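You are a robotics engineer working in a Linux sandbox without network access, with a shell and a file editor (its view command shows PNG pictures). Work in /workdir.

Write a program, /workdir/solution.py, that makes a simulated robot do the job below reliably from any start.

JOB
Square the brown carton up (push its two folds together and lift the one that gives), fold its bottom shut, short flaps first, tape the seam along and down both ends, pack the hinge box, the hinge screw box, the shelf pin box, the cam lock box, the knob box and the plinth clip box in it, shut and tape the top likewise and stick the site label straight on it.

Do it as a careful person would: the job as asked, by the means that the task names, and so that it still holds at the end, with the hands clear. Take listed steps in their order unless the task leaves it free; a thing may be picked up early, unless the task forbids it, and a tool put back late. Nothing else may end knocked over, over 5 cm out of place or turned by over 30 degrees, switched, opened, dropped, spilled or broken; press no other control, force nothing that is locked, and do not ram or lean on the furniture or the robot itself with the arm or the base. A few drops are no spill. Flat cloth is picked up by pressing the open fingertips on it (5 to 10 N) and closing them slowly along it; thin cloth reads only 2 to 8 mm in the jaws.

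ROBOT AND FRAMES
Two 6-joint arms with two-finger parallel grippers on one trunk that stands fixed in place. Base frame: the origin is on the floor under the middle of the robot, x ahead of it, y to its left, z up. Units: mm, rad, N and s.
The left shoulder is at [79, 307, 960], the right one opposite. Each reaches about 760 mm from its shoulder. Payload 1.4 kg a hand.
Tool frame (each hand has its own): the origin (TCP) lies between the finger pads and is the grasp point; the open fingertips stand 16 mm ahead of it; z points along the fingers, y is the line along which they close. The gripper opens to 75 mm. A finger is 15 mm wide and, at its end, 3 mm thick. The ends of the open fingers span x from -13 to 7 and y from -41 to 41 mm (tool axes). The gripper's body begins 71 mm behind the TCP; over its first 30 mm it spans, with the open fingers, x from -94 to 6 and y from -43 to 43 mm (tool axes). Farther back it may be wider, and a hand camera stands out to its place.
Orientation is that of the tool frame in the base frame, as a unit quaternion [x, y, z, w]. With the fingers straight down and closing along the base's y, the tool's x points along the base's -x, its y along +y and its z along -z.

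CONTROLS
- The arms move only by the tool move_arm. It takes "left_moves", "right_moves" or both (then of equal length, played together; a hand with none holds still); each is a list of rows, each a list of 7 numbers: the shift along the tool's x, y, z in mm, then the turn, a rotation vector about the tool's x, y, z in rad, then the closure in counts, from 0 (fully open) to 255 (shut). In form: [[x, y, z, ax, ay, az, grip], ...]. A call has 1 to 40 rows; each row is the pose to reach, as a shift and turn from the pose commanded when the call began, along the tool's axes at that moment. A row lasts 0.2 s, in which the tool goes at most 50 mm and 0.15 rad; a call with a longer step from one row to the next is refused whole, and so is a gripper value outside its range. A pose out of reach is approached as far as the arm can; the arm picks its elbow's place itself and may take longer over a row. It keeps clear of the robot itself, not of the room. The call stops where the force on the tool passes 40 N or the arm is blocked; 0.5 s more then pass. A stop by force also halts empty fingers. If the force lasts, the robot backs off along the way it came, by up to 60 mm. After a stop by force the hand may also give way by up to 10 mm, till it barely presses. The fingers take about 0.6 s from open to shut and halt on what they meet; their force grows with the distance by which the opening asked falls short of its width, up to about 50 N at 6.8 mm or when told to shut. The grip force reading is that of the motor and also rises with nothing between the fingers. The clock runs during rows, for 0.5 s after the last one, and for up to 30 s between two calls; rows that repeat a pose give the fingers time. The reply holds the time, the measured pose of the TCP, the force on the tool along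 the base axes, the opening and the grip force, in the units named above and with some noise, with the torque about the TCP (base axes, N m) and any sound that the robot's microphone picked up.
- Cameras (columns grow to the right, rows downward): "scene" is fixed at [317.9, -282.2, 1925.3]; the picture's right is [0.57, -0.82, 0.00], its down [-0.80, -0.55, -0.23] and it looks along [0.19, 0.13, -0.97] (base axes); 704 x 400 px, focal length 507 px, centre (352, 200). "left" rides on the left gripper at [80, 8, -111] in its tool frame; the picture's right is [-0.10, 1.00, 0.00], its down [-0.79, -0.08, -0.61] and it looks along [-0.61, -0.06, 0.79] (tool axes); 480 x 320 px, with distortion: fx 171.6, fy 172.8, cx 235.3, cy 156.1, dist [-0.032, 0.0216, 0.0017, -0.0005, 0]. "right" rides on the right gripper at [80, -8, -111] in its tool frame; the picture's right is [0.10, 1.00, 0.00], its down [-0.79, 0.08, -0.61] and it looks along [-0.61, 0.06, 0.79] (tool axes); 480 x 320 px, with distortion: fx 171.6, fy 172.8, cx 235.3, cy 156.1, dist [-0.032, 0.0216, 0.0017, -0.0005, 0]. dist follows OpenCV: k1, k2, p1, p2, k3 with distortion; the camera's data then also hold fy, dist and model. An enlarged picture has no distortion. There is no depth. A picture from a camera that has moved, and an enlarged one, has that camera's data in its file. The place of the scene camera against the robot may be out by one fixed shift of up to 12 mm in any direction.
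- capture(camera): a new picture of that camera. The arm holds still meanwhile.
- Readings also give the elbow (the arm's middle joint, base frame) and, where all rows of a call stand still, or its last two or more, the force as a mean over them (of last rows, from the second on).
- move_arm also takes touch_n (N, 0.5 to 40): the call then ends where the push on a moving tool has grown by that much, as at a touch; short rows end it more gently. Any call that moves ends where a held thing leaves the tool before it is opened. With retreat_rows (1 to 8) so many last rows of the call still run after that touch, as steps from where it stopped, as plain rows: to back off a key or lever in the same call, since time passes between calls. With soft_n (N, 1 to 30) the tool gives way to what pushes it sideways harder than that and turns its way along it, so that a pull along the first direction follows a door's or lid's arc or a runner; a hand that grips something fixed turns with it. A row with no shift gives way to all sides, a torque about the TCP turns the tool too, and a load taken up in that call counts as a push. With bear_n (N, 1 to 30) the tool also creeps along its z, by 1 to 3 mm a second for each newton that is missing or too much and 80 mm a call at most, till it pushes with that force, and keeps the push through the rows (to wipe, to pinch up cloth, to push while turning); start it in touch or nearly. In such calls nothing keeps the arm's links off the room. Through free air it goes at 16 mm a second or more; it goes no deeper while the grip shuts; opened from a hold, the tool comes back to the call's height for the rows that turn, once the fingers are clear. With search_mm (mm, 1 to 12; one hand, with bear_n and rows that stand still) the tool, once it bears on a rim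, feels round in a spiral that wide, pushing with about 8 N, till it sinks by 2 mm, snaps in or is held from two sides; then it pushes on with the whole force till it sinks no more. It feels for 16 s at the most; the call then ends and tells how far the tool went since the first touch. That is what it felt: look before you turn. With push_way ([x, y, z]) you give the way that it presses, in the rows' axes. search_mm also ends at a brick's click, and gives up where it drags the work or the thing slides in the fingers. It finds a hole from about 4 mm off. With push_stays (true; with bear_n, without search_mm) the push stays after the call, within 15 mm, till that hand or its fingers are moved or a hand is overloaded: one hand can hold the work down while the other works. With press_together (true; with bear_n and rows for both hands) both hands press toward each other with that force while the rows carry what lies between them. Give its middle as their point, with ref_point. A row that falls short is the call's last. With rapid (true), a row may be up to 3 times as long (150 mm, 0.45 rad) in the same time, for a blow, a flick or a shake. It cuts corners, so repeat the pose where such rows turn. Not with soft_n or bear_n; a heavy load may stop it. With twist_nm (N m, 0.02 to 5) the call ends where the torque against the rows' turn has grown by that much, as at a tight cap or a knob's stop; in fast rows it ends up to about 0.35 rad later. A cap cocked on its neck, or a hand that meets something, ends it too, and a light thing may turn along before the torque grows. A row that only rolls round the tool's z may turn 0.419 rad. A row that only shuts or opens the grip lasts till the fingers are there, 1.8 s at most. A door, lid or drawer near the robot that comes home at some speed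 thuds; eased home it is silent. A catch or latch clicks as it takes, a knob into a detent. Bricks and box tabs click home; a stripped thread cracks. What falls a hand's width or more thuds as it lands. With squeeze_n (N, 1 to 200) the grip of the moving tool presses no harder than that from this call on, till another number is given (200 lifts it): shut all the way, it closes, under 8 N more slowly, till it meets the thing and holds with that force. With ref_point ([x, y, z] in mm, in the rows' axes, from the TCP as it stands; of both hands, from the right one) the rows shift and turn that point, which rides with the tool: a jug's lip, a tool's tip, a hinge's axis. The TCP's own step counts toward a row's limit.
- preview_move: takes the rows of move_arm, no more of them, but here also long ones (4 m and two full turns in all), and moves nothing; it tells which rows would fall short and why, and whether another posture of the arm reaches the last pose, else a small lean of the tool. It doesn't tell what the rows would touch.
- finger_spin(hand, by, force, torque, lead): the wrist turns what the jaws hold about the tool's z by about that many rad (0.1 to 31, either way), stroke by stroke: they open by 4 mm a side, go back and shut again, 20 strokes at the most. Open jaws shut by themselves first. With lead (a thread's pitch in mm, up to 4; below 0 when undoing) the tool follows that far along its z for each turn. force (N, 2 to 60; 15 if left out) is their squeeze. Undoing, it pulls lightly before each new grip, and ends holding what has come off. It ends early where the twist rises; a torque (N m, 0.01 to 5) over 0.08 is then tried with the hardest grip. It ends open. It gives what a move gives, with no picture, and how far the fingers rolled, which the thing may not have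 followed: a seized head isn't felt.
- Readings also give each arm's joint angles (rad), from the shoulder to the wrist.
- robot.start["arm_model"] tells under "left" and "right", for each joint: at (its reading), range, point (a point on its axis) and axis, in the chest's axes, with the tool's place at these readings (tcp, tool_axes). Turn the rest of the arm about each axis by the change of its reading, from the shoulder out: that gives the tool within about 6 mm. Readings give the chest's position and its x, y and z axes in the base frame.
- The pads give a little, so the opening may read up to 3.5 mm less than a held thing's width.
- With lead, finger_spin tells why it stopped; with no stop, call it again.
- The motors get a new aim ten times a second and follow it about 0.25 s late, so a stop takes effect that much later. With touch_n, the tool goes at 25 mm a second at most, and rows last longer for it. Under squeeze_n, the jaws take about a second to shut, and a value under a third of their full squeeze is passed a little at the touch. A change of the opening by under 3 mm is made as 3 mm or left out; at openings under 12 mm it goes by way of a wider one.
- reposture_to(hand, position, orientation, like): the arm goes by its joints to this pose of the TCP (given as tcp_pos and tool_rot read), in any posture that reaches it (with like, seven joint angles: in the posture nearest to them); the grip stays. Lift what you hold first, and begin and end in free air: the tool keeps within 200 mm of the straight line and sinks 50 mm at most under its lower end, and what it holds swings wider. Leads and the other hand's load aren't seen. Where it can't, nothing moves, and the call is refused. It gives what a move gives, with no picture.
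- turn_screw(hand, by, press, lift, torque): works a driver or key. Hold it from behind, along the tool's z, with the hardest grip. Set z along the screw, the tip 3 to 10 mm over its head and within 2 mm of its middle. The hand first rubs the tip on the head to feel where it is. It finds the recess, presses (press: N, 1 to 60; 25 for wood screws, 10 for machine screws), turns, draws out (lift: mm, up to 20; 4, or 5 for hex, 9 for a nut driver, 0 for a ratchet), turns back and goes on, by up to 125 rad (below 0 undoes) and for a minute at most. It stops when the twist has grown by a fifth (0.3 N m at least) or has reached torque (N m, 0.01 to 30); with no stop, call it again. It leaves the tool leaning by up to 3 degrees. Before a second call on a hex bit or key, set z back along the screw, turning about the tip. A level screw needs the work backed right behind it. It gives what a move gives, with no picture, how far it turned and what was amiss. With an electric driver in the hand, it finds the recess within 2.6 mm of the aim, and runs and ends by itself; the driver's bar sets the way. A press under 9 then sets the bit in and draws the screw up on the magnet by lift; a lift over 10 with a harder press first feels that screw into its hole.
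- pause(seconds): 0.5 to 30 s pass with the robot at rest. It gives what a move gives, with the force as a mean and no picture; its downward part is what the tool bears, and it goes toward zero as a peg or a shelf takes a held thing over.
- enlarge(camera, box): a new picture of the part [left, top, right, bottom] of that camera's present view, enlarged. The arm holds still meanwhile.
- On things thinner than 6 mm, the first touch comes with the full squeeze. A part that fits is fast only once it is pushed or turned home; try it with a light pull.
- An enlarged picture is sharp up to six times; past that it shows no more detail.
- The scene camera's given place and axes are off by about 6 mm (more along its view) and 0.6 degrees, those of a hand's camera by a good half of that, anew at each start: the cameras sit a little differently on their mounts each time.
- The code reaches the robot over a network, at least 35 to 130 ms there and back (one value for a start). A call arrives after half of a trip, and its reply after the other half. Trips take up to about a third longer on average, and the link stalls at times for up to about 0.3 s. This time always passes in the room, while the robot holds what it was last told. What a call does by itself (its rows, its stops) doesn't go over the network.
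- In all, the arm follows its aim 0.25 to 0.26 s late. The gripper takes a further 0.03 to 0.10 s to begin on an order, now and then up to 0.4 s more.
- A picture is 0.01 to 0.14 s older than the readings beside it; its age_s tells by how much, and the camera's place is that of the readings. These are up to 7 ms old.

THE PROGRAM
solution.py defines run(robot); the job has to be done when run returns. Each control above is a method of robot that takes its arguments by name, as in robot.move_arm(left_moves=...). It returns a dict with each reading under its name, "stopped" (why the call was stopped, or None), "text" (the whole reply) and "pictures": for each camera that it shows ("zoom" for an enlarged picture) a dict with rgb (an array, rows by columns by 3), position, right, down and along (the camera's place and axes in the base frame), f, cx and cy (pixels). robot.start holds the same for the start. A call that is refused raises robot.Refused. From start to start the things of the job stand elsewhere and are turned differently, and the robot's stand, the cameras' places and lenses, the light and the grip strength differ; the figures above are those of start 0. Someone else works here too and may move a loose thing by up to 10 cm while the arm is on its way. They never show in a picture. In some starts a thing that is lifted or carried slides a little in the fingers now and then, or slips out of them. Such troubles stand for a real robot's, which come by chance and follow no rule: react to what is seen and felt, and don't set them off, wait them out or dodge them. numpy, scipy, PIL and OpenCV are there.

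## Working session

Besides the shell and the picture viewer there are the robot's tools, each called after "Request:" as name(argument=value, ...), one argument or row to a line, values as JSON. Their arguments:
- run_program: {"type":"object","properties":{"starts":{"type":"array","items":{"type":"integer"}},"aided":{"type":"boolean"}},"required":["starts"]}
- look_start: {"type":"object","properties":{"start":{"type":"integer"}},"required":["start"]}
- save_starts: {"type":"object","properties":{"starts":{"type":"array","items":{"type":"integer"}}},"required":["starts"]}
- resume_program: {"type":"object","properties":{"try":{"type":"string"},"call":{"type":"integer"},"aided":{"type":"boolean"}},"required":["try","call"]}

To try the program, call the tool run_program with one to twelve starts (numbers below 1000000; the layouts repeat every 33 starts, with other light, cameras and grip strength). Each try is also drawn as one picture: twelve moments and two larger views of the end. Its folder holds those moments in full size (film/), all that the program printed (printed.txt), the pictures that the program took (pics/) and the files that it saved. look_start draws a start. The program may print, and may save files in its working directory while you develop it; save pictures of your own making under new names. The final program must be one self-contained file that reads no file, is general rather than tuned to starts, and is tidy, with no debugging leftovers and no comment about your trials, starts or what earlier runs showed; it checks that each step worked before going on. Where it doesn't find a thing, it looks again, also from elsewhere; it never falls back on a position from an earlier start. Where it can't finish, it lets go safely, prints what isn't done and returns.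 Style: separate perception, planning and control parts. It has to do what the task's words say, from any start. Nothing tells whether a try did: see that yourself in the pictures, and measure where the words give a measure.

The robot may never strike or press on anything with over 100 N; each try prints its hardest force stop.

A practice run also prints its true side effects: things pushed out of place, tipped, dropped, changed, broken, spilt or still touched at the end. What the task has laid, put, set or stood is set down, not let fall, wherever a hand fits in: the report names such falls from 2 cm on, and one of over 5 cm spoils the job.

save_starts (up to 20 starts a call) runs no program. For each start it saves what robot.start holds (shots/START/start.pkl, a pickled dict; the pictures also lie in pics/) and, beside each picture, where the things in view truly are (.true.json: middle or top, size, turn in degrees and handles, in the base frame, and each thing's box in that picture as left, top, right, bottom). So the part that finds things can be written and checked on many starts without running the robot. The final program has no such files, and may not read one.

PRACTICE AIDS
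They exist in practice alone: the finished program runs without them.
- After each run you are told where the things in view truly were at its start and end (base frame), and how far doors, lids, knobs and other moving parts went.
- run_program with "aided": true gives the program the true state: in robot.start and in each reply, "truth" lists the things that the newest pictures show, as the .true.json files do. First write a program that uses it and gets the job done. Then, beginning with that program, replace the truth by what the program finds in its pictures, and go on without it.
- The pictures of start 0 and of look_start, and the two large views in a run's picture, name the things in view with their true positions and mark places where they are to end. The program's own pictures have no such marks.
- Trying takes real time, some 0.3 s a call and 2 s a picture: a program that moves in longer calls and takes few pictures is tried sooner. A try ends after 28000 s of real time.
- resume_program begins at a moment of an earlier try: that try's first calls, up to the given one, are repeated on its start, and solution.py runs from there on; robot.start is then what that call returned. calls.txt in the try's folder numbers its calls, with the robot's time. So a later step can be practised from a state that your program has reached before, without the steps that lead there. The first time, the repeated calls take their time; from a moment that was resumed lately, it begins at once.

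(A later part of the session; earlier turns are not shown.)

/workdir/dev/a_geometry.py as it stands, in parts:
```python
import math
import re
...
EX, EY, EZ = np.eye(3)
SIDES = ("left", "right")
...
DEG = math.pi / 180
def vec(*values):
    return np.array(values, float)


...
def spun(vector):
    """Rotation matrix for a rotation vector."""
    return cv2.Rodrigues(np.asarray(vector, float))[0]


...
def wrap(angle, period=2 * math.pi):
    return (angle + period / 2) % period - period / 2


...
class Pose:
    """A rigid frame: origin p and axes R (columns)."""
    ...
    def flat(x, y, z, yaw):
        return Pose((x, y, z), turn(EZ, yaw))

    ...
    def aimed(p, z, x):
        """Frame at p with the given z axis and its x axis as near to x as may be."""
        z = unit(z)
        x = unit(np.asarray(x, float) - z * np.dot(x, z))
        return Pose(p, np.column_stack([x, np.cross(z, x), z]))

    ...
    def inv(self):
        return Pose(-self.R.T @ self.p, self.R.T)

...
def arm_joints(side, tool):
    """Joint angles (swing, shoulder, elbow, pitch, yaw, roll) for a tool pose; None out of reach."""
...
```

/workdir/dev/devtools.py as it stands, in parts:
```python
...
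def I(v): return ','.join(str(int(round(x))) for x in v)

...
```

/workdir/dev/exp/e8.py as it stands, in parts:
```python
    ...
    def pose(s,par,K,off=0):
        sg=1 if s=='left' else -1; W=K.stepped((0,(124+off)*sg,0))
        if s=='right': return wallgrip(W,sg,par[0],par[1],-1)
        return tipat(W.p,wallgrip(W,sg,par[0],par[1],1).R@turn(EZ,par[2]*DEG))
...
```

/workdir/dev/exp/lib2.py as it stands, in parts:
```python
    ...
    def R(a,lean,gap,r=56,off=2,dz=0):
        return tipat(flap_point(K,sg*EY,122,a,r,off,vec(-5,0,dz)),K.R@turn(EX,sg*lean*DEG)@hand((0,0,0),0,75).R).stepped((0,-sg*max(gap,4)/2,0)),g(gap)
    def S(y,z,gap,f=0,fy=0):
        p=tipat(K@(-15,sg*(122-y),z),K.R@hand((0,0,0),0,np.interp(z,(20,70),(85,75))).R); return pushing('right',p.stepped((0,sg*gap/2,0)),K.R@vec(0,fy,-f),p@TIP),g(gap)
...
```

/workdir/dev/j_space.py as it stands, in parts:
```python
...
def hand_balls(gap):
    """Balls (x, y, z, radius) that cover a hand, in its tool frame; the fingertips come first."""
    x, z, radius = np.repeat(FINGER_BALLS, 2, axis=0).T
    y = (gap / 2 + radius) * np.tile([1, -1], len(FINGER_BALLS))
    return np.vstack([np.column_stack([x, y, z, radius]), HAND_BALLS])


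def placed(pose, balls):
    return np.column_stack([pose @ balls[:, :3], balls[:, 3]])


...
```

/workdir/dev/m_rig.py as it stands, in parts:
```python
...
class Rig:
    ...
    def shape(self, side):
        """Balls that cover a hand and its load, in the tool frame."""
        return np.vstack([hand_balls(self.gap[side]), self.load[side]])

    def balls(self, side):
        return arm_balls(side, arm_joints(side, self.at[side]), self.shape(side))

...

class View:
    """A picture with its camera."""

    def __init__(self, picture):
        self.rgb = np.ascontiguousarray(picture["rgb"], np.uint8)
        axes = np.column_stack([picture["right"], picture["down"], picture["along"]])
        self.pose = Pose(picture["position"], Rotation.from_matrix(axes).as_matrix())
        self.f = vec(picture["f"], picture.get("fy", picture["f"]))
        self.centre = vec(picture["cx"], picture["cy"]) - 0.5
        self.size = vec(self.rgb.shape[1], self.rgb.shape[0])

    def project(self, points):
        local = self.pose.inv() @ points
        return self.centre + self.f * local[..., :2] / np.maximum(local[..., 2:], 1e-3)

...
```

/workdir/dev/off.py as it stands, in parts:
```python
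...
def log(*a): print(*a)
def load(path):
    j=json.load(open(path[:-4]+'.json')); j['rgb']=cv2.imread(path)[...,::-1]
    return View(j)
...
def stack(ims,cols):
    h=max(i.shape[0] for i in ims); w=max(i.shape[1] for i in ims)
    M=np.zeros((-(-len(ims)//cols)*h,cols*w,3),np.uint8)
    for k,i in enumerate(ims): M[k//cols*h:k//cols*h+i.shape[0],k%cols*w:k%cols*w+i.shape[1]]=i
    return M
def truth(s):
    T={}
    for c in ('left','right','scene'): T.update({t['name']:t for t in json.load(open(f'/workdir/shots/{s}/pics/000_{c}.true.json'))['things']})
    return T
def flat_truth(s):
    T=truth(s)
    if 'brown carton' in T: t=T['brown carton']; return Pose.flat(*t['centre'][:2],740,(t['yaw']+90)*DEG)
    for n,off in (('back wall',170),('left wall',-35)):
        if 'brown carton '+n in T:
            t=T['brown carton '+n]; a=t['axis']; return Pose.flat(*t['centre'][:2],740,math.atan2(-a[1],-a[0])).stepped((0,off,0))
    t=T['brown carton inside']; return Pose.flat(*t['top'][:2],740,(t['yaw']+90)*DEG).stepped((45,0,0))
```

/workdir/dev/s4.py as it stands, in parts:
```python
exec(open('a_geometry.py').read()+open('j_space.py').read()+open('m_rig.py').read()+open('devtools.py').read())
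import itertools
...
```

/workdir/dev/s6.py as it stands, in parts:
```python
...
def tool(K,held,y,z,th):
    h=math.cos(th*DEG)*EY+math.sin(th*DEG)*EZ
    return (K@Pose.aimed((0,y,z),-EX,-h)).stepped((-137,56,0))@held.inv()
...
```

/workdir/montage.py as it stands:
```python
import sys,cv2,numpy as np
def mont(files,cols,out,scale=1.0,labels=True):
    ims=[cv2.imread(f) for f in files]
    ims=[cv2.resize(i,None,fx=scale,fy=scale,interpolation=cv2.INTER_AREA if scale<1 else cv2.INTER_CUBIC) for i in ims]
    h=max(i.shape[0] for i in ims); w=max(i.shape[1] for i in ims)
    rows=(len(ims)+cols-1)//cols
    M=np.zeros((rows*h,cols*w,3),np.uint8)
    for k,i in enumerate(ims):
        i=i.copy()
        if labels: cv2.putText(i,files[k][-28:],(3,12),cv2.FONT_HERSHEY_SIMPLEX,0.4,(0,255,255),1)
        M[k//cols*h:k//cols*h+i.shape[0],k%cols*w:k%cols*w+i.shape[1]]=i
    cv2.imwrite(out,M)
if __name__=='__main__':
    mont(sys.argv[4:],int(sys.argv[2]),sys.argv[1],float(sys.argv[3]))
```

Request:
run_program(
  starts=[7,10,11,13],
  aided=true,
)

```text
start 7: the program ran to its end; ended at 154 s after 209 calls; force stops 0; side effects: none; picture: runs/050_start7/film.png
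truly, at the start (base frame, mm): brown carton middle [411.0, -120.0, 742.0], turned -90.0 degrees; hinge box middle [405.0, 319.0, 758.0], turned -64.0 degrees; brown carton inside top [366.0, -120.0, 828.0], turned -90.0 degrees; hinge screw box middle [342.0, 158.0, 756.0], turned 165.0 degrees; shelf pin box middle [289.0, 64.0, 754.0], turned 177.0 degrees; cam lock box middle [524.0, 317.0, 757.0], turned -144.0 degrees; knob box middle [295.0, 280.0, 759.0], turned 122.0 degrees; plinth clip box middle [437.0, 108.0, 757.0], turned -72.0 degrees; site label middle [580.0, 127.0, 815.0], turned -111.0 degrees; brown carton left bottom flap middle [321.0, -84.0, 749.0], turned to 0.0 degrees (shut 90.0, open 0.0); brown carton front bottom flap middle [317.0, -119.0, 742.0], turned to 0.0 degrees (shut 90.0, open 0.0); brown carton left wall middle [411.0, -85.0, 749.0], turned to 2.0 degrees (shut 90.0, open 0.0); brown carton back bottom flap middle [316.0, -289.0, 752.0], turned to 0.0 degrees (shut 90.0, open 0.0); brown carton left top flap middle [501.0, -86.0, 749.0], turned to 0.0 degrees (shut 90.0, open 0.0); brown carton front top flap middle [505.0, -121.0, 742.0], turned to 0.0 degrees (shut 90.0, open 0.0); brown carton back wall middle [410.0, -290.0, 752.0], turned to 178.0 degrees (shut 90.0, open 0.0)
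truly, at the end (base frame, mm): brown carton middle [411.0, -120.0, 742.0], turned -90.0 degrees; hinge box middle [405.0, 319.0, 758.0], turned -64.0 degrees; brown carton inside top [366.0, -120.0, 828.0], turned -90.0 degrees; hinge screw box middle [342.0, 158.0, 756.0], turned 165.0 degrees; shelf pin box middle [289.0, 64.0, 754.0], turned 177.0 degrees; cam lock box middle [524.0, 317.0, 757.0], turned -144.0 degrees; knob box middle [295.0, 280.0, 759.0], turned 122.0 degrees; plinth clip box middle [437.0, 108.0, 757.0], turned -72.0 degrees; site label middle [580.0, 127.0, 815.0], turned -111.0 degrees; red tape gun middle [453.0, -515.0, 769.0], turned 1.0 degrees; brown carton right bottom flap middle [319.0, -324.0, 745.0], turned to -0.0 degrees (shut 90.0, open 0.0); brown carton back bottom flap middle [316.0, -289.0, 752.0], turned to 0.0 degrees (shut 90.0, open 0.0); brown carton back wall middle [410.0, -290.0, 752.0], turned to 178.0 degrees (shut 90.0, open 0.0)
truly, parts that move: brown carton left bottom flap turns from 90 (shut) to 0 (open) degrees: 0 at the start, 0 to 0 on the way, 0 at the end; brown carton front bottom flap turns from 90 (shut) to 0 (open) degrees: 0 at the start, 0 to 0 on the way, 0 at the end; brown carton left wall turns from 90 (shut) to 0 (open) degrees: 2 at the start, 2 to 2 on the way, 2 at the end; brown carton back bottom flap turns from 90 (shut) to 0 (open) degrees: 0 at the start, 0 to 0 on the way, 0 at the end; brown carton left top flap turns from 90 (shut) to 0 (open) degrees: 0 at the start, 0 to 0 on the way, 0 at the end; brown carton front top flap turns from 90 (shut) to 0 (open) degrees: 0 at the start, 0 to 0 on the way, 0 at the end; brown carton back wall turns from 90 (shut) to 0 (open) degrees: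 178 at the start, 178 to 178 on the way, 178 at the end; brown carton back top flap turns from 90 (shut) to 0 (open) degrees: 0 at the start, 0 to 0 on the way, 0 at the end

start 10: the program ran to its end; ended at 165 s after 212 calls; force stops 0; side effects: none; picture: runs/050_start10/film.png
truly, at the start (base frame, mm): brown carton middle [495.0, -270.0, 742.0], turned -90.0 degrees; hinge box middle [407.0, 81.0, 758.0], turned -171.0 degrees; brown carton inside top [450.0, -270.0, 828.0], turned -90.0 degrees; hinge screw box middle [382.0, -9.0, 756.0], turned -92.0 degrees; shelf pin box middle [344.0, -81.0, 754.0], turned -53.0 degrees; cam lock box middle [517.0, 96.0, 757.0], turned -121.0 degrees; knob box middle [492.0, -9.0, 759.0], turned -92.0 degrees; plinth clip box middle [492.0, -88.0, 757.0], turned -89.0 degrees; site label middle [615.0, -25.0, 815.0], turned -90.0 degrees; brown carton left bottom flap middle [405.0, -235.0, 749.0], turned to 0.0 degrees (shut 90.0, open 0.0); brown carton front bottom flap middle [401.0, -270.0, 742.0], turned to 0.0 degrees (shut 90.0, open 0.0); brown carton left wall middle [495.0, -235.0, 749.0], turned to 2.0 degrees (shut 90.0, open 0.0); brown carton back bottom flap middle [401.0, -440.0, 752.0], turned to 0.0 degrees (shut 90.0, open 0.0); brown carton back wall middle [495.0, -440.0, 752.0], turned to 178.0 degrees (shut 90.0, open 0.0); brown carton left top flap middle [585.0, -235.0, 749.0], turned to 0.0 degrees (shut 90.0, open 0.0); brown carton front top flap middle [589.0, -270.0, 742.0], turned to 0.0 degrees (shut 90.0, open 0.0)
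truly, at the end (base frame, mm): brown carton middle [495.0, -270.0, 742.0], turned -90.0 degrees; hinge box middle [407.0, 81.0, 758.0], turned -171.0 degrees; brown carton inside top [450.0, -270.0, 828.0], turned -90.0 degrees; hinge screw box middle [382.0, -9.0, 756.0], turned -92.0 degrees; shelf pin box middle [344.0, -81.0, 754.0], turned -53.0 degrees; cam lock box middle [517.0, 96.0, 757.0], turned -121.0 degrees; knob box middle [492.0, -9.0, 759.0], turned -92.0 degrees; plinth clip box middle [492.0, -88.0, 757.0], turned -89.0 degrees; site label middle [615.0, -25.0, 815.0], turned -90.0 degrees; brown carton back bottom flap middle [401.0, -440.0, 752.0], turned to 0.0 degrees (shut 90.0, open 0.0); brown carton back wall middle [495.0, -440.0, 752.0], turned to 178.0 degrees (shut 90.0, open 0.0)
truly, parts that move: brown carton left bottom flap turns from 90 (shut) to 0 (open) degrees: 0 at the start, 0 to 0 on the way, 0 at the end; brown carton front bottom flap turns from 90 (shut) to 0 (open) degrees: 0 at the start, 0 to 0 on the way, 0 at the end; brown carton left wall turns from 90 (shut) to 0 (open) degrees: 2 at the start, 2 to 2 on the way, 2 at the end; brown carton back bottom flap turns from 90 (shut) to 0 (open) degrees: 0 at the start, 0 to 0 on the way, 0 at the end; brown carton back wall turns from 90 (shut) to 0 (open) degrees: 178 at the start, 178 to 178 on the way, 178 at the end; brown carton left top flap turns from 90 (shut) to 0 (open) degrees: 0 at the start, 0 to 0 on the way, 0 at the end; brown carton front top flap turns from 90 (shut) to 0 (open) degrees: 0 at the start, 0 to 0 on the way, 0 at the end; brown carton back top flap turns from 90 (shut) to 0 (open) degrees: 0 at the start, 0 to 0 on the way, 0 at the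 end

start 11: the program ran to its end; ended at 157 s after 210 calls; force stops 0; side effects: none; picture: runs/050_start11/film.png
truly, at the start (base frame, mm): brown carton middle [468.0, -124.0, 742.0], turned -77.0 degrees; hinge box middle [343.0, 317.0, 758.0], turned -158.0 degrees; brown carton inside top [424.0, -133.0, 828.0], turned -77.0 degrees; hinge screw box middle [368.0, 219.0, 756.0], turned -72.0 degrees; shelf pin box middle [297.0, 101.0, 754.0], turned -90.0 degrees; cam lock box middle [467.0, 202.0, 757.0], turned -28.0 degrees; knob box middle [518.0, 332.0, 759.0], turned 1.0 degrees; plinth clip box middle [416.0, 58.0, 757.0], turned 125.0 degrees; site label middle [562.0, 189.0, 815.0], turned -89.0 degrees; brown carton left bottom flap middle [372.0, -109.0, 749.0], turned to 0.0 degrees (shut 90.0, open 0.0); brown carton front bottom flap middle [376.0, -144.0, 742.0], turned to 0.0 degrees (shut 90.0, open 0.0); brown carton left wall middle [460.0, -89.0, 749.0], turned to 2.0 degrees (shut 90.0, open 0.0); brown carton back bottom flap middle [414.0, -310.0, 752.0], turned to 0.0 degrees (shut 90.0, open 0.0); brown carton left top flap middle [548.0, -70.0, 749.0], turned to 0.0 degrees (shut 90.0, open 0.0); brown carton back wall middle [505.0, -289.0, 752.0], turned to 178.0 degrees (shut 90.0, open 0.0); brown carton front top flap middle [559.0, -103.0, 742.0], turned to 0.0 degrees (shut 90.0, open 0.0)
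truly, at the end (base frame, mm): brown carton middle [468.0, -124.0, 742.0], turned -77.0 degrees; hinge box middle [343.0, 317.0, 758.0], turned -158.0 degrees; brown carton inside top [424.0, -133.0, 828.0], turned -77.0 degrees; hinge screw box middle [368.0, 219.0, 756.0], turned -72.0 degrees; shelf pin box middle [297.0, 101.0, 754.0], turned -90.0 degrees; cam lock box middle [467.0, 202.0, 757.0], turned -28.0 degrees; knob box middle [518.0, 332.0, 759.0], turned 1.0 degrees; plinth clip box middle [416.0, 58.0, 757.0], turned 125.0 degrees; site label middle [562.0, 189.0, 815.0], turned -89.0 degrees; brown carton right bottom flap middle [425.0, -343.0, 745.0], turned to -0.0 degrees (shut 90.0, open 0.0); brown carton back bottom flap middle [414.0, -310.0, 752.0], turned to 0.0 degrees (shut 90.0, open 0.0); red tape gun middle [524.0, -527.0, 769.0], turned 19.0 degrees
truly, parts that move: brown carton left bottom flap turns from 90 (shut) to 0 (open) degrees: 0 at the start, 0 to 0 on the way, 0 at the end; brown carton front bottom flap turns from 90 (shut) to 0 (open) degrees: 0 at the start, 0 to 0 on the way, 0 at the end; brown carton left wall turns from 90 (shut) to 0 (open) degrees: 2 at the start, 2 to 2 on the way, 2 at the end; brown carton back bottom flap turns from 90 (shut) to 0 (open) degrees: 0 at the start, 0 to 0 on the way, 0 at the end; brown carton left top flap turns from 90 (shut) to 0 (open) degrees: 0 at the start, 0 to 0 on the way, 0 at the end; brown carton back wall turns from 90 (shut) to 0 (open) degrees: 178 at the start, 178 to 178 on the way, 178 at the end; brown carton front top flap turns from 90 (shut) to 0 (open) degrees: 0 at the start, 0 to 0 on the way, 0 at the end; brown carton back top flap turns from 90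 (shut) to 0 (open) degrees: 0 at the start, 0 to 0 on the way, 0 at the end

start 13: the program ran to its end; ended at 144 s after 209 calls; force stops 0; side effects: none; picture: runs/050_start13/film.png
truly, at the start (base frame, mm): brown carton middle [395.0, -220.0, 742.0], turned -90.0 degrees; hinge box middle [438.0, 201.0, 758.0], turned 6.0 degrees; brown carton inside top [350.0, -220.0, 828.0], turned -90.0 degrees; hinge screw box middle [255.0, 36.0, 756.0], turned -116.0 degrees; shelf pin box middle [282.0, -38.0, 754.0], turned -89.0 degrees; cam lock box middle [386.0, 72.0, 757.0], turned 141.0 degrees; knob box middle [291.0, 173.0, 759.0], turned -16.0 degrees; plinth clip box middle [392.0, -38.0, 757.0], turned -89.0 degrees; site label middle [515.0, 25.0, 815.0], turned -90.0 degrees; brown carton left bottom flap middle [305.0, -185.0, 749.0], turned to 0.0 degrees (shut 90.0, open 0.0); brown carton front bottom flap middle [301.0, -220.0, 742.0], turned to 0.0 degrees (shut 90.0, open 0.0); brown carton left wall middle [395.0, -185.0, 749.0], turned to 2.0 degrees (shut 90.0, open 0.0); brown carton back bottom flap middle [301.0, -390.0, 752.0], turned to 0.0 degrees (shut 90.0, open 0.0); brown carton back wall middle [395.0, -390.0, 752.0], turned to 178.0 degrees (shut 90.0, open 0.0); brown carton left top flap middle [485.0, -185.0, 749.0], turned to 0.0 degrees (shut 90.0, open 0.0); brown carton front top flap middle [489.0, -220.0, 742.0], turned to 0.0 degrees (shut 90.0, open 0.0)
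truly, at the end (base frame, mm): brown carton middle [395.0, -220.0, 742.0], turned -90.0 degrees; hinge box middle [438.0, 201.0, 758.0], turned 6.0 degrees; brown carton inside top [350.0, -220.0, 828.0], turned -90.0 degrees; hinge screw box middle [255.0, 36.0, 756.0], turned -116.0 degrees; shelf pin box middle [282.0, -38.0, 754.0], turned -89.0 degrees; cam lock box middle [386.0, 72.0, 757.0], turned 141.0 degrees; knob box middle [291.0, 173.0, 759.0], turned -16.0 degrees; plinth clip box middle [392.0, -38.0, 757.0], turned -89.0 degrees; site label middle [515.0, 25.0, 815.0], turned -90.0 degrees; brown carton back bottom flap middle [301.0, -390.0, 752.0], turned to 0.0 degrees (shut 90.0, open 0.0); red tape gun middle [413.0, -616.0, 769.0], turned 2.0 degrees; brown carton back wall middle [395.0, -390.0, 752.0], turned to 178.0 degrees (shut 90.0, open 0.0); brown carton back top flap middle [489.0, -390.0, 752.0], turned to 0.0 degrees (shut 90.0, open 0.0)
truly, parts that move: brown carton left bottom flap turns from 90 (shut) to 0 (open) degrees: 0 at the start, 0 to 0 on the way, 0 at the end; brown carton front bottom flap turns from 90 (shut) to 0 (open) degrees: 0 at the start, 0 to 0 on the way, 0 at the end; brown carton left wall turns from 90 (shut) to 0 (open) degrees: 2 at the start, 2 to 2 on the way, 2 at the end; brown carton back bottom flap turns from 90 (shut) to 0 (open) degrees: 0 at the start, 0 to 0 on the way, 0 at the end; brown carton back wall turns from 90 (shut) to 0 (open) degrees: 178 at the start, 178 to 178 on the way, 178 at the end; brown carton left top flap turns from 90 (shut) to 0 (open) degrees: 0 at the start, 0 to 0 on the way, 0 at the end; brown carton front top flap turns from 90 (shut) to 0 (open) degrees: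 0 at the start, 0 to 0 on the way, 0 at the end; brown carton back top flap turns from 90 (shut) to 0 (open) degrees: 0 at the start, 0 to 0 on the way, 0 at the end
```

```bash
cd /workdir; ls runs | tail -4; cat runs/05*/log.txt; ls runs/050*/pics | head -20
```

```text
050_start10
050_start11
050_start13
050_start7
   !! 199 move_arm right hand out of reach, approached as far as the arm can: row 2 (row 2: the arm would meet the robot's body; short by 9.0 mm and 0.017 rad)
runs/050_start10/pics:
000_left.json
000_left.png
000_right.json
000_right.png
000_scene.json
000_scene.png
006_scene.json
006_scene.png
007_zoom.json
007_zoom.png
008_zoom.json
008_zoom.png
011_left.json
011_left.png
012_zoom.json
012_zoom.png
013_zoom.json
013_zoom.png
017_left.json
```

```bash
cd /workdir; R=runs/050_start11/pics; Z=($(ls $R/*_zoom.png)); L=($(ls $R/*_left.png)); Q=($(ls $R/*_right.png)); python3 montage.py /tmp/m.png 3 0.68 ${Z[0]} ${Z[1]} ${Z[3]} ${L[1]} ${Z[2]} ${Z[13]} ${Q[3]} ${Z[46]} ${Z[47]}; cat ${Z[2]%.png}.json
```

```text
{"position": [266.8, 268.7, 1032.2], "right": [-0.7548, 0.5454, -0.3646], "down": [0.378, 0.8157, 0.4379], "along": [0.5363, 0.1927, -0.8218], "f": 170.9, "cx": 235.7, "cy": 156.8, "age_s": 0.049}
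```

View /tmp/m.png

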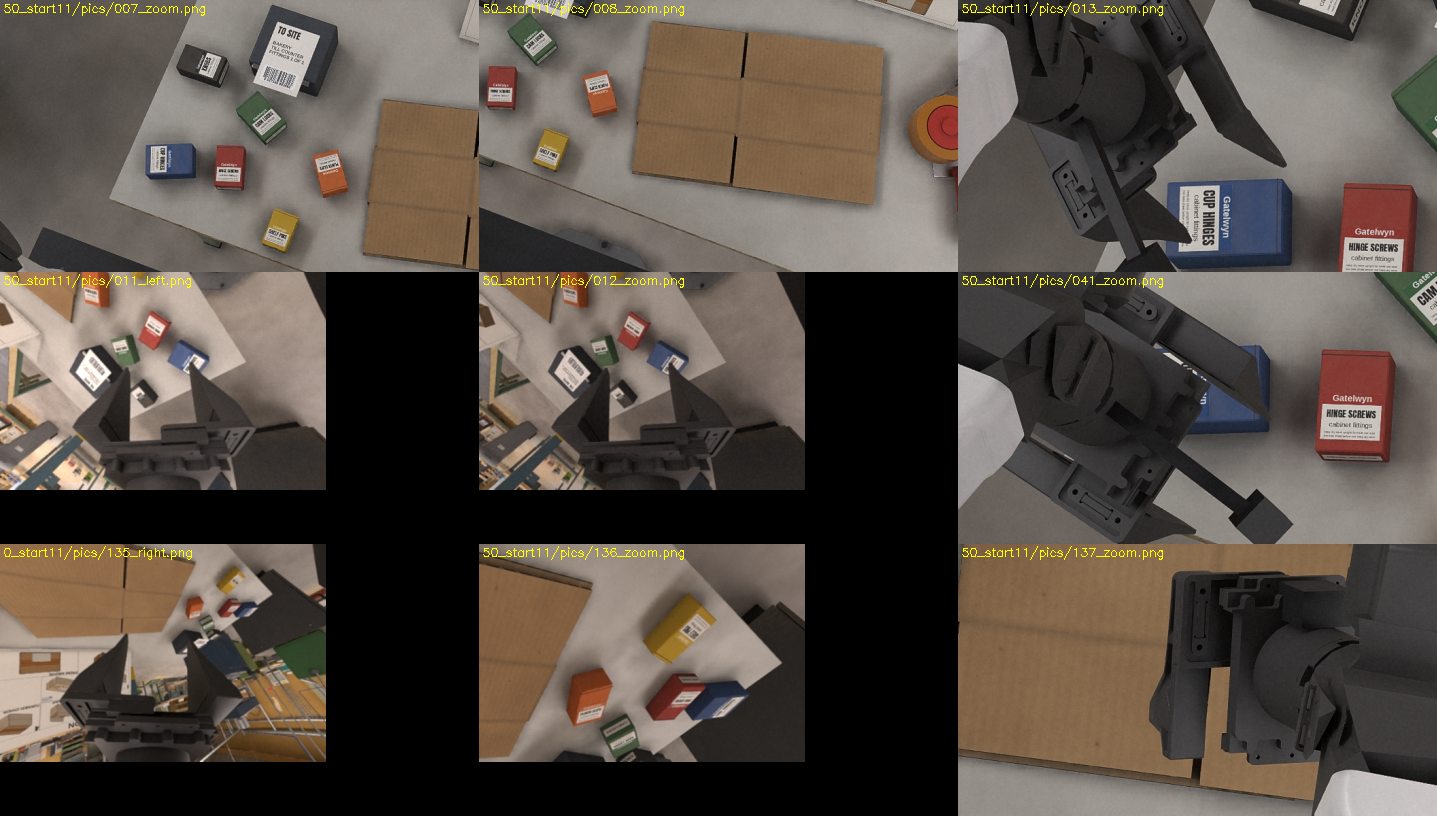

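```bash
cd /workdir/dev; cat > t.py <<'E'
exec(open('off.py').read())
np.set_printoptions(precision=2)
D={}; S=set()
for s in range(20):
    v=load(f'/workdir/shots/{s}/pics/000_scene.png'); T={t['name']:t for t in json.load(open(f'/workdir/shots/{s}/pics/000_scene.true.json'))['things']}; C=flat_truth(s)
    def col(P):
        px=v.project(P).astype('f4')[None]; return cv2.remap(v.rgb,px[...,0],px[...,1],cv2.INTER_LINEAR)[0].astype(float)
    grid=lambda a,b,c,d,z:np.array([(x,y,z) for x in np.linspace(a,b,25) for y in np.linspace(c,d,25)])
    c=col(grid(370,650,-600,250,740)); c=c[(c.max(1)-c.min(1)<.25*c.max(1))&(c.max(1)>60)]; tab=np.median(c,0)
    f=lambda c:np.column_stack([np.log((c[:,0]+8)/(tab[0]+8))-np.log((c[:,1]+8)/(tab[1]+8)),np.log((c[:,2]+8)/(tab[2]+8))-np.log((c[:,1]+8)/(tab[1]+8)),np.log((c[:,1]+8)/(tab[1]+8))])
    c=f(col(C@grid(-120,120,-270,100,12))); c=c[c[:,1]<-.12]; D.setdefault('carton',[]).append(np.median(c,0)); print(s,tab,np.median(c,0),I(v.pose.p),round(v.f[0]))
    for n,t in T.items():
        if n.endswith(' box'):
            S.add((n,*t['size'])); c=f(col(Pose.flat(*t['centre'],t['yaw']*DEG)@grid(-14,14,-24,24,t['size'][2]/2))); c=c[np.argsort(-np.hypot(c[:,0],c[:,1]) if 'knob' not in n else c[:,2])[:300]]; D.setdefault(n,[]).append(np.median(c,0))
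print(S)
for n,d in D.items(): print(n,len(d),*np.percentile(d,(0,15,50,85,100),axis=0).T)
E
python3 t.py
```

```text
0 [130.  121.5 121. ] [ 0.18 -0.25 -0.15] 318,-282,1925 507
1 [157. 151. 142.] [ 0.19 -0.26 -0.33] 256,-322,1759 393
2 [138.  132.5 128. ] [ 0.19 -0.25 -0.19] 240,-48,1916 550
3 [132. 126. 122.] [ 0.18 -0.25 -0.12] 360,218,1840 376
4 [172. 162. 150.] [ 0.17 -0.27 -0.17] 100,479,1671 383
5 [137.  136.  138.5] [ 0.19 -0.26 -0.23] 70,-522,2147 550
6 [239. 227. 211.] [ 0.18 -0.27 -0.23] 237,-347,1845 507
7 [166. 163. 162.] [ 0.19 -0.26 -0.26] 235,-231,1811 442
8 [137. 135. 133.] [ 0.18 -0.24 -0.13] 231,197,1806 310
9 [172.  168.  168.5] [ 0.19 -0.27 -0.24] -119,-901,1425 546
10 [151.5 149.5 146. ] [ 0.16 -0.26 -0.06] 266,-168,1919 526
11 [132. 125. 119.] [ 0.18 -0.25 -0.18] 106,-111,2222 550
12 [132. 121. 105.] [ 0.19 -0.25 -0.26] 75,170,2193 550
13 [152. 142. 131.] [ 0.2  -0.27 -0.33] 53,-167,2153 550
14 [140. 128. 124.] [ 0.18 -0.27 -0.18] 276,235,1812 376
15 [147. 135. 125.] [ 0.2  -0.26 -0.37] 244,-94,1860 550
16 [169. 165. 164.] [ 0.19 -0.26 -0.28] 115,-434,1822 550
17 [157. 149. 143.] [ 0.19 -0.28 -0.36] 110,-374,1818 550
18 [151. 154. 159.] [ 0.2  -0.27 -0.35] 54,-8,1750 501
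19 [154. 152. 155.] [ 0.18 -0.27 -0.19] 186,-538,2140 550
{('cam lock box', 50.0, 74.0, 34.0), ('shelf pin box', 42.0, 62.0, 28.0), ('plinth clip box', 44.0, 68.0, 34.0), ('hinge screw box', 46.0, 70.0, 32.0), ('knob box', 46.0, 76.0, 38.0), ('hinge box', 52.0, 78.0, 36.0)}
carton 20 [0.16 0.18 0.19 0.19 0.2 ] [-0.28 -0.27 -0.26 -0.25 -0.24] [-0.37 -0.34 -0.23 -0.15 -0.06]
hinge box 20 [-0.21 -0.2  -0.15 -0.01  0.  ] [0.03 0.06 0.29 0.35 0.36] [-1.34 -0.74 -0.57 -0.41  0.3 ]
hinge screw box 20 [-0.01  0.13  0.69  0.7   0.7 ] [-0.08 -0.07 -0.05  0.01  0.05] [-1.27 -0.88 -0.81 -0.73  0.31]
shelf pin box 20 [-0.01  0.02  0.16  0.17  0.17] [-0.84 -0.83 -0.71  0.03  0.06] [-1.41 -0.12 -0.05  0.06  0.33]
cam lock box 20 [-0.26 -0.25 -0.23 -0.04  0.01] [-0.25 -0.24 -0.21 -0.02  0.05] [-1.43 -0.81 -0.39 -0.31  0.04]
knob box 20 [-0.01 -0.01  0.03  0.03  0.04] [-0.05 -0.02  0.    0.02  0.04] [-1.45 -0.96 -0.82 -0.73  0.24]
plinth clip box 20 [-0.01  0.02  0.53  0.55  0.57] [-0.46 -0.45 -0.43  0.04  0.05] [-1.32 -0.75 -0.44 -0.32  0.32]
```

```bash
cd /workdir/dev; python3 - <<'E'
s=open('m_rig.py').read(); i=s.index('\n\nclass View:'); open('m_rig.py','w').write(s[:i])
E
cat > d_vision.py <<'E'


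# ======================================================================================
# Perception: pictures, colours and the fitting of shapes to them
# ======================================================================================

class View:
    """A picture with its camera; white is the colour that the table has in it."""

    def __init__(self, picture):
        self.rgb = np.ascontiguousarray(picture["rgb"], np.uint8)
        axes = np.column_stack([picture["right"], picture["down"], picture["along"]])
        self.pose = self.told = Pose(picture["position"], Rotation.from_matrix(axes).as_matrix())
        self.f = vec(picture["f"], picture.get("fy", picture["f"]))
        self.centre = vec(picture["cx"], picture["cy"]) - 0.5
        self.size = vec(self.rgb.shape[1], self.rgb.shape[0])
        self.white = vec(150, 150, 150)
        self.hidden = np.zeros(self.rgb.shape[:2], np.float32)

    def project(self, points):
        local = self.pose.inv() @ points
        return self.centre + self.f * local[..., :2] / np.maximum(local[..., 2:], 10.0)

    def mm_per_pixel(self, points):
        return np.maximum((points - self.pose.p) @ self.pose.R[:, 2], 10.0) / self.f[0]

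    def rays(self, pixels):
        flat = (np.asarray(pixels, float) - self.centre) / self.f
        return np.concatenate([flat, np.ones(flat.shape[:-1] + (1,))], -1) @ self.pose.R.T

    def at_height(self, pixels, z):
        rays = self.rays(pixels)
        return self.pose.p + rays * (z - self.pose.p[2]) / rays[..., 2:]

    def box_round(self, points):
        """The part of the picture, in its own proportions, that holds these points."""
        pixels = self.project(np.asarray(points, float))
        low, high = np.clip(pixels.min(0), 0, self.size), np.clip(pixels.max(0), 0, self.size)
        half = self.size / 2 * float(np.clip(((high - low) / self.size).max(), 1 / 6, 1))
        middle = np.clip((low + high) / 2, half, self.size - half)
        return np.concatenate([middle - half, middle + half]).round()

    def hide(self, balls):
        """Mark what these balls cover as not seen."""
        local = self.pose.inv() @ balls[:, :3]
        for centre, radius in zip(balls[local[:, 2] > balls[:, 3], :3], balls[local[:, 2] > balls[:, 3], 3]):
            facing = Pose.aimed(centre, centre - self.pose.p, self.pose.R[:, 0])
            fill_hull(self.hidden, self.project(facing @ ring(1.1 * radius + 2)))

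    def tone(self):
        """Redness, blueness and lightness against the table."""
        logs = np.log((cv2.GaussianBlur(self.rgb.astype(np.float32), (0, 0), 0.7) + 8) / (self.white + 8))
        return logs[..., 0] - logs[..., 1], logs[..., 2] - logs[..., 1], logs[..., 1]

    def likeness(self, *colours):
        """From 0 to 1: how much each pixel looks like one of these colours."""
        red, blue, light = self.tone()
        found = []
        for colour in colours:
            grey = ramp(np.hypot(red, blue), 0.2, 0.1)
            if colour == "black":
                found.append(grey * ramp(light, -0.4, -0.75))
            elif colour == "white":
                found.append(grey * ramp(light, 0.0, 0.25))
            else:
                against = (red + 1j * blue) / complex(*COLOURS[colour])
                found.append(ramp(against.real, 0.25, 0.75) * ramp(against.real, 1.9, 1.5)
                             * ramp(np.abs(np.angle(against)), 0.4, 0.2))
        return np.max(found, 0).astype(np.float32)


COLOURS = {"brown": (0.19, -0.26), "blue": (-0.2, 0.34), "red": (0.69, -0.06), "yellow": (0.165, -0.83),
           "green": (-0.245, -0.235), "orange": (0.54, -0.44), "amber": (0.37, -0.62)}


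def ramp(values, none, full):
    return np.clip((values - none) / (full - none), 0, 1)


def ring(radius, count=12):
    angles = np.arange(count) * 2 * math.pi / count
    return radius * np.column_stack([np.cos(angles), np.sin(angles), np.zeros(count)])


def cuboid(low, high):
    return np.array(list(itertools.product(*zip(low, high))), float)


def fill_hull(image, pixels, value=1.0):
    corners = np.clip(np.round(pixels * 8), -1e5, 1e5).astype(np.int32)
    cv2.fillConvexPoly(image, cv2.convexHull(corners), value, shift=3)


def sample(image, pixels, outside=0.0):
    """The image's values at a table of pixel places."""
    pixels = np.asarray(pixels, np.float32)
    return cv2.remap(image, pixels[..., 0], pixels[..., 1], cv2.INTER_LINEAR, borderValue=outside)


def plane_grid(frame, half, step):
    """Points of a frame's xy plane: rows follow y and columns x."""
    x, y = np.meshgrid(*(np.arange(-round(h / step), round(h / step) + 1) * step for h in half))
    return frame @ np.stack([x, y, np.zeros_like(x)], -1)


def search_shape(view, evidence, solids, centre, half, yaws, step=3.0, rim=9.0):
    """The level frames, best first, at which the solids cover much evidence and have little round them."""
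    height = np.vstack(solids)[:, 2].max() / 2
    pixels = view.project(plane_grid(Pose(centre + EZ * height), np.add(half, reach_of(solids)), step))
    seen = 1 - sample(view.hidden, pixels, 1.0)
    signed = (sample(evidence, pixels) - 0.4) * seen
    border = round(reach_of(solids) / step)
    found = []
    for yaw in yaws:
        shadows = [view.at_height(view.project(Pose.flat(*centre, yaw) @ solid), centre[2] + height)
                   for solid in solids]
        span = int(min(np.abs(np.vstack(shadows) - centre)[:, :2].max() + rim, 500) / step) + 2
        inside = np.zeros((2 * span + 1,) * 2, np.float32)
        for shadow in shadows:
            fill_hull(inside, (shadow - centre)[:, :2] / step + span)
        around = cv2.dilate(inside, np.ones((2 * round(rim / step) + 1,) * 2, np.uint8)) - inside
        kernel = inside / inside.sum() - 0.7 * around / max(around.sum(), 1)
        scores = cv2.filter2D(signed, -1, kernel, borderType=cv2.BORDER_CONSTANT)[border:-border, border:-border]
        _, score, _, place = cv2.minMaxLoc(scores)
        shift = (place - (vec(*scores.shape[::-1]) - 1) / 2) * step
        found.append((score, Pose.flat(*(centre[:2] + shift), centre[2], yaw)))
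    return [frame for _, frame in sorted(found, key=lambda entry: -entry[0])]


def reach_of(solids):
    return np.linalg.norm(np.vstack(solids)[:, :2], axis=1).max() + 20


def outline_marks(view, evidence, solids, reach, spacing):
    """Marks along the solids' outline, and where the evidence ends near each.

    Gives the corners that each mark lies between, its share of the way, the outward normal scaled
    to millimetres, the pixel found and the strength of the edge there.
    """
    corners = np.vstack(solids)
    pixels, cover = view.project(corners), np.zeros_like(view.hidden)
    ends, shares, first = [], [], 0
    for solid in solids:
        own = pixels[first:first + len(solid)]
        fill_hull(cover, own)
        hull = cv2.convexHull(own.astype(np.float32), returnPoints=False)[:, 0] + first
        for a, b in zip(hull, np.roll(hull, -1)):
            length = np.linalg.norm(pixels[b] - pixels[a]) * view.mm_per_pixel(corners[a])
            count = min(round(length / spacing), 60)
            ends += [(a, b)] * count
            shares += [(k + 0.5) / count for k in range(count)]
        first += len(solid)
    ends, shares = np.array(ends), np.array(shares)[:, None]
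    points = corners[ends[:, 0]] * (1 - shares) + corners[ends[:, 1]] * shares
    along = pixels[ends[:, 1]] - pixels[ends[:, 0]]
    normals = along[:, ::-1] * (1, -1) / np.linalg.norm(along, axis=1, keepdims=True)
    marks, scale = view.project(points), view.mm_per_pixel(points)[:, None]
    offsets = np.arange(-reach - 4, reach + 4.1, 0.5)
    lines = marks[:, None] + (normals / scale)[:, None] * offsets[:, None]
    outer = sample(cover, (marks + 2.5 * normals)[None])[0] < 0.5
    covered = sample(view.hidden, lines, 1.0) > 0.1
    keep = outer & ~covered[:, np.abs(offsets) <= 3].any(1) & (scale[:, 0] * view.f[0] > 40)
    falls = -ndimage.gaussian_filter1d(sample(evidence, lines), 2.5, axis=1, order=1) * 6.3
    falls[ndimage.maximum_filter1d(covered, 9, axis=1)] = 0
    best = np.argmax(falls * (1 - 0.5 * np.abs(offsets) / reach), axis=1)
    rows = np.arange(len(best))
    return [part[keep] for part in (ends, shares, normals * scale, lines[rows, best], falls[rows, best])]


Fit = collections.namedtuple("Fit", "values agreement spread")


def fit_shape(sights, solids_of, values, leeway, reaches=(10, 5, 3), spacing=8.0):
    """Adjust a shape's values till its outline lies on the evidence in each (view, evidence) pair.

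    The fit tells the share of the visible outline that agrees, and how well each value is known.
    """
    start = values = np.array(values, float)
    for reach in reaches:
        marks = [outline_marks(view, evidence, solids_of(values), reach, spacing) for view, evidence in sights]
        strong = np.concatenate([mark[4] for mark in marks]) > 0.25

        def misses(trial):
            corners, parts = np.vstack(solids_of(trial)), []
            for (view, _), (ends, shares, normals, found, _) in zip(sights, marks):
                points = corners[ends[:, 0]] * (1 - shares) + corners[ends[:, 1]] * shares
                parts.append(np.sum((view.project(points) - found) * normals, axis=1))
            return np.concatenate([np.concatenate(parts)[strong], (trial - start) / leeway])

        result = optimize.least_squares(misses, values, loss="cauchy", f_scale=max(1.0, reach / 4),
                                        x_scale=leeway, max_nfev=15)
        values = result.x
    agreeing = np.sum(np.abs(result.fun[:-len(values)]) < 2.5)
    knowledge = result.jac.T @ result.jac / 9 + np.diag(1 / np.square(leeway))
    return Fit(values, agreeing / max(len(strong), 12), np.sqrt(np.diag(np.linalg.inv(knowledge))))
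E
sed -i 's/^import math$/import collections\nimport itertools\nimport math/' a_geometry.py
cat > e_things.py <<'E'


# ======================================================================================
# Perception: the things of the job
# ======================================================================================

BOXES = {"knob box": ("black", (76, 46, 38)), "hinge box": ("blue", (78, 52, 36)),
         "cam lock box": ("green", (74, 50, 34)), "plinth clip box": ("orange", (68, 44, 34)),
         "hinge screw box": ("red", (70, 46, 32)), "shelf pin box": ("yellow", (62, 42, 28))}


def table_colour(view, height):
    """The colour of the table: the commonest light grey where the work lies."""
    pixels = view.project(plane_grid(Pose((500, -170, height)), (130, 420), 6))
    colours = sample(view.rgb, pixels)[sample(view.hidden, pixels, 1.0) < 0.1].astype(float)
    grey = colours[(np.ptp(colours, axis=1) < 0.27 * colours.max(1)) & (colours.max(1) > 60)]
    return np.median(grey, 0) if len(grey) > 200 else None


def box_evidence(view, name):
    """A box's colour, with the gaps that its printed label leaves filled."""
    colour = view.likeness(BOXES[name][0])
    return np.maximum(colour, 0.8 * ndimage.binary_fill_holes(colour > 0.3)).astype(np.float32)


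def find_box(views, name, centre, half):
    """The frame under a box (x along its length) that stands near this place; None if it isn't seen."""
    length, width, height = BOXES[name][1]
    solid = cuboid((-length / 2, -width / 2, 0), (length / 2, width / 2, height))
    sights = [(view, box_evidence(view, name)) for view in views]
    fits = []
    for sight in sights:
        for frame in search_shape(*sight, [solid], centre, half, np.arange(0, 180, 15) * DEG)[:3]:
            fits.append(fit_shape(sights, lambda v: [Pose.flat(v[0], v[1], centre[2], v[2]) @ solid],
                                  (*frame.p[:2], frame.yaw), (30, 30, 0.6), spacing=4.0))
    best = max(fits, key=lambda fit: fit.agreement - 0.03 * fit.spread[:2].max())
    return Pose.flat(*best.values[:2], centre[2], best.values[2]), best
E
cat > t.py <<'E'
exec(open('off.py').read())
for s in (7,10,11,13):
    Z=sorted(glob.glob(f'../runs/050_start{s}/pics/*_zoom.png')); v=load(Z[0]); T=truth(s)
    v.white=table_colour(load(sorted(glob.glob(f'../runs/050_start{s}/pics/*_scene.png'))[1]),740); t0=time.time()
    for n in BOXES:
        P,f=find_box([v],n,vec(450,150,740),(280,280)); t=T[n]
        print(s,n,(P.p-t['centre'])[:2],round(wrap(P.yaw/DEG-t['yaw']-90,180),1),round(f.agreement,2),f.spread)
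    print(time.time()-t0)
E
python3 t.py
```

```text
7 knob box [ 3.6 -0.8] 0.9 0.67 [0.7 0.8 0. ]
7 hinge box [5.1 1.6] 0.5 0.96 [0.6 0.6 0. ]
7 cam lock box [7.2 2.3] 0.3 0.95 [0.6 0.6 0. ]
7 plinth clip box [ 7.7 -0.6] 0.7 0.84 [0.9 0.6 0. ]
7 hinge screw box [ 4.8 -1.9] 0.4 1.0 [0.5 0.6 0. ]
7 shelf pin box [ 4.5 -3. ] 0.2 1.0 [0.5 0.7 0. ]
1.1905689239501953
10 knob box [-3.   1.2] -0.0 0.56 [0.7 1.  0. ]
10 hinge box [-2.6  2.2] -0.5 1.0 [0.5 0.6 0. ]
10 cam lock box [-1.7  1.7] 0.1 1.0 [0.6 0.5 0. ]
10 plinth clip box [-1.9  1.1] -1.4 0.98 [1.7 0.8 0. ]
10 hinge screw box [-3.2  2. ] 0.3 1.0 [0.6 0.6 0. ]
10 shelf pin box [-3.6  1.9] 0.8 1.0 [0.6 0.6 0. ]
1.4470629692077637
11 knob box [-24.2 -20.1] 0.9 0.93 [0.6 0.8 0. ]
11 hinge box [-23.6 -21.4] 1.5 1.0 [0.5 0.6 0. ]
11 cam lock box [-21.4 -18.8] 1.3 0.85 [0.7 0.9 0. ]
11 plinth clip box [-18.1 -19.5] 1.8 1.0 [0.6 0.6 0. ]
11 hinge screw box [-21.7 -19.8] 1.5 0.82 [1.  0.6 0. ]
11 shelf pin box [-18.5 -21.1] -0.1 1.0 [0.8 0.6 0. ]
1.4039103984832764
13 knob box [ 0.2 19.6] -0.4 0.75 [0.6 0.8 0. ]
13 hinge box [ 1.6 21.6] 0.3 0.83 [0.5 0.8 0. ]
13 cam lock box [ 1.8 19.7] 0.1 1.0 [0.6 0.6 0. ]
13 plinth clip box [ 3.1 19.2] 0.6 0.83 [1.1 0.5 0. ]
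13 hinge screw box [ 1.  18.4] 0.7 1.0 [0.6 0.5 0. ]
13 shelf pin box [ 2.5 18.6] -0.9 1.0 [0.9 0.6 0. ]
1.3583920001983643
```

```bash
cd /workdir/dev; cat > s9.py <<'E'
exec(open('off.py').read())
FLAT=[cuboid((-136,-120,0),(136,120,4)),np.vstack([cuboid((-132,119,4),(132,120,8)),cuboid((-132,-50,10),(132,-49,14))]),cuboid((-136,-290,10),(136,-50,14)),np.vstack([cuboid((-132,-121,0),(132,-120,4)),cuboid((-132,-290,6),(132,-289,10))])]
out={}
for s in map(int,sys.argv[1:]):
    Z=sorted(glob.glob(f'../runs/050_start{s}/pics/*_zoom.png')); T=truth(s); D=pickle.load(open(f'../runs/050_start{s}/cal.pkl','rb'))
    solids=[flat_truth(s)@f for f in FLAT]+[Pose.flat(*T[n]['centre'],T[n]['yaw']*DEG)@cuboid(-vec(*T[n]['size'])/2,vec(*T[n]['size'])/2) for n in BOXES if 'knob' not in n]
    V=[load(Z[2+2*k]) for k in range(len(D))]
    for v,d in zip(V,D): v.hide(placed(Pose(d['p'],d['R']),hand_balls(75)[:-3]))
    W={h:np.median([c for v,d in zip(V,D) if d['side']==h and (c:=table_colour(v,740)) is not None],0) for h in SIDES}
    for v,d in zip(V,D):
        v.white=W[d['side']]; tool=Pose(d['p'],d['R'])
        ev=np.max([v.likeness('brown')]+[box_evidence(v,n) for n in BOXES if 'knob' not in n],0)
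        c=np.mean([x.mean(0) for x in solids[4:]],0); c[2]=740
        best=None
        for F in search_shape(v,ev,[x-c for x in solids[4:]],c,(70,70),np.arange(-6,7,3)*DEG)[:2]:
            shift=F@Pose(-c); P=np.array([x.mean(0) for x in solids[4:]])
            E=lambda x: tool@Pose(x[3:],spun(x[:3]*DEG)).inv()@tool.inv()
            x=optimize.least_squares(lambda x:np.r_[(v.project(E(x)@P)-v.project(shift@P)).ravel(),x[3:]],np.zeros(6)).x
            f=fit_shape([(v,ev)],lambda x:[E(x)@y for y in solids],x,(5,5,5,25,25,25),(16,10,5,3,3),5)
            if best is None or f.agreement>best.agreement: best=f
        d['fit']=tuple(best); print(s,d['side'][0],I(arm_joints(d['side'],tool)/DEG).ljust(26),best.values,round(best.agreement,2),best.spread[3:].max().round(1))
    pickle.dump(D,open(f'/tmp/cal{s}.pkl','wb'))
E
(OMP_NUM_THREADS=1 python3 s9.py 10 13 > /tmp/o2 2>&1 &); time OMP_NUM_THREADS=1 python3 s9.py 7 11 > /tmp/o1 2>&1; head -40 /tmp/o1
```

```text
7 l 18,6,119,53,-22,-42        [-1.4 -3.4 -2.2  7.  -0.2 -0.5] 0.68 3.2
7 l 15,-16,131,39,-34,-41      [-1.2 -2.9 -1.5  5.3 -0.2  0.3] 0.75 2.6
7 l 21,-2,126,39,-54,-18       [-2.1 -1.  -1.7  3.1 -0.2  2.7] 0.85 2.3
7 l 11,22,95,64,-18,4          [-2.9 -2.4 -2.3  9.4 -2.7  1.7] 0.85 1.9
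7 l -44,16,111,48,32,13        [-2.4 -0.7 -2.5  0.4 -1.8 -3.8] 0.87 1.2
7 l -45,10,116,39,29,60        [-0.8  1.3 -2.1  0.7  3.1 -2.8] 0.85 2.3
7 l -55,12,104,72,27,86        [-1.   1.2 -2.5  5.8  3.  -4.7] 0.83 2.6
7 l -13,-7,96,73,-3,78         [-1.8  2.3 -1.8 -2.4 -3.1 -4.4] 0.83 2.0
7 l -9,-6,118,50,-12,76        [-1.6  1.5 -1.7  2.2 -2.5 -2.6] 0.85 1.3
7 l 7,-2,107,46,-23,-73        [ 0.5 -2.  -1.3  2.9  1.  -1.6] 0.82 4.5
7 l 26,13,119,40,-36,-79       [ 0.  -3.  -1.2  3.7  1.   1.9] 0.88 3.0
7 l 14,-6,117,48,-16,-102      [ 1.2 -1.5 -1.8 -1.6 -2.2 -1.5] 0.91 4.0
7 l 0,-13,118,72,-5,-77        [ 0.7 -1.5 -1.5 -4.7 -0.4 -1. ] 0.78 4.4
7 l -28,-1,124,41,22,-94       [ 1.8 -1.2 -2.4 -0.6 -2.5 -4.9] 0.82 2.1
7 l -38,-12,125,45,24,-79      [ 0.1 -2.1 -2.9 -0.  -5.1 -0.6] 0.8 2.3
7 l -29,28,90,61,25,-91        [ 1.7 -0.9 -2.2 -0.1 -3.2 -4.2] 0.72 2.3
7 l -31,10,78,77,11,-81        [ 0.6 -2.  -2.   0.3 -3.7 -0.4] 0.74 3.6
7 l 59,-21,146,61,-43,-104     [ 1.3 -2.2 -0.9 -2.1  1.5 -1.5] 0.9 2.4
7 l 58,-22,147,60,-43,-105     [ 1.6 -2.2 -1.1 -1.9  1.1 -2.4] 0.91 2.4
7 l 58,-22,147,60,-44,-105     [ 1.5 -2.3 -1.  -1.3  1.6 -2.1] 0.9 2.3
7 r -10,-8,123,51,53,-66       [-0.1 -2.5 -2.6 -7.6 -5.8 -8.1] 0.91 2.9
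7 r 7,1,108,69,55,-62          [-0.2 -2.2 -2.6 -8.4 -3.9 -9.3] 0.91 2.8
7 r 11,2,104,31,39,-62         [-1.2 -1.4 -2.6 -2.  -6.8 -5.6] 0.86 3.2
7 r 27,23,89,25,47,-95         [ 0.1 -2.  -2.2  2.7 -2.8 -5.9] 0.88 2.6
7 r 49,4,107,29,10,-58         [-1.8 -0.9 -2.7  2.7 -2.2  0.1] 0.91 2.6
7 r 54,23,97,19,7,-41          [-2.  -0.  -2.9  7.  -4.6  0.5] 0.83 2.5
7 r 61,0,111,28,-8,-24         [-2.4  0.6 -3.4  5.6 -3.3  0.5] 0.93 2.6
7 r 64,16,100,14,-18,-58       [-2.3 -1.1 -3.7  5.6 -0.2  4.6] 0.86 2.9
7 r 59,29,86,30,6,-97          [-0.5 -2.5 -2.6  2.2  3.7  4.1] 0.89 2.8
7 r 9,-6,129,3,63,-104         [ 0.6 -1.9 -2.6 -3.3 -6.8 -4.3] 0.85 2.9
7 r 65,14,138,-36,-1,-102      [-0.6 -2.4 -3.1  0.5  4.5  3.8] 0.85 2.6
7 r 22,10,85,65,23,-8          [-1.6 -0.2 -2.4  2.7  0.9 -2.2] 0.88 2.6
7 r 5,14,95,69,47,7            [-2.  -0.1 -2.5 -1.1  3.1 -9.5] 0.93 3.0
7 r -1,20,100,49,77,37         [-1.9  0.8 -2.6  2.3  5.6 -9.4] 0.91 3.3
7 r -3,30,82,46,63,97          [  0.2   2.4  -2.4   5.4  -1.8 -12.2] 0.89 3.9
7 r -3,10,134,24,67,102        [  0.3   2.4  -2.6   9.1  -0.8 -12.7] 0.93 3.1
7 r 46,22,91,49,4,56           [-0.1  2.5 -2.5  0.5 -8.9 -1.5] 0.94 1.9
7 r -19,-10,108,67,59,-109     [  1.5  -2.3  -2.7  -8.4 -13.2  -7.4] 0.91 3.8
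7 r -19,-10,108,67,59,-109     [  1.5  -2.2  -2.7  -8.3 -14.   -8.3] 0.93 3.9
7 r -19,-10,108,66,59,-108     [  1.6  -2.2  -2.6  -6.9 -14.2  -8.8] 0.92 4.0
real	0m43.999s
user	0m41.404s
sys	0m2.106s
```

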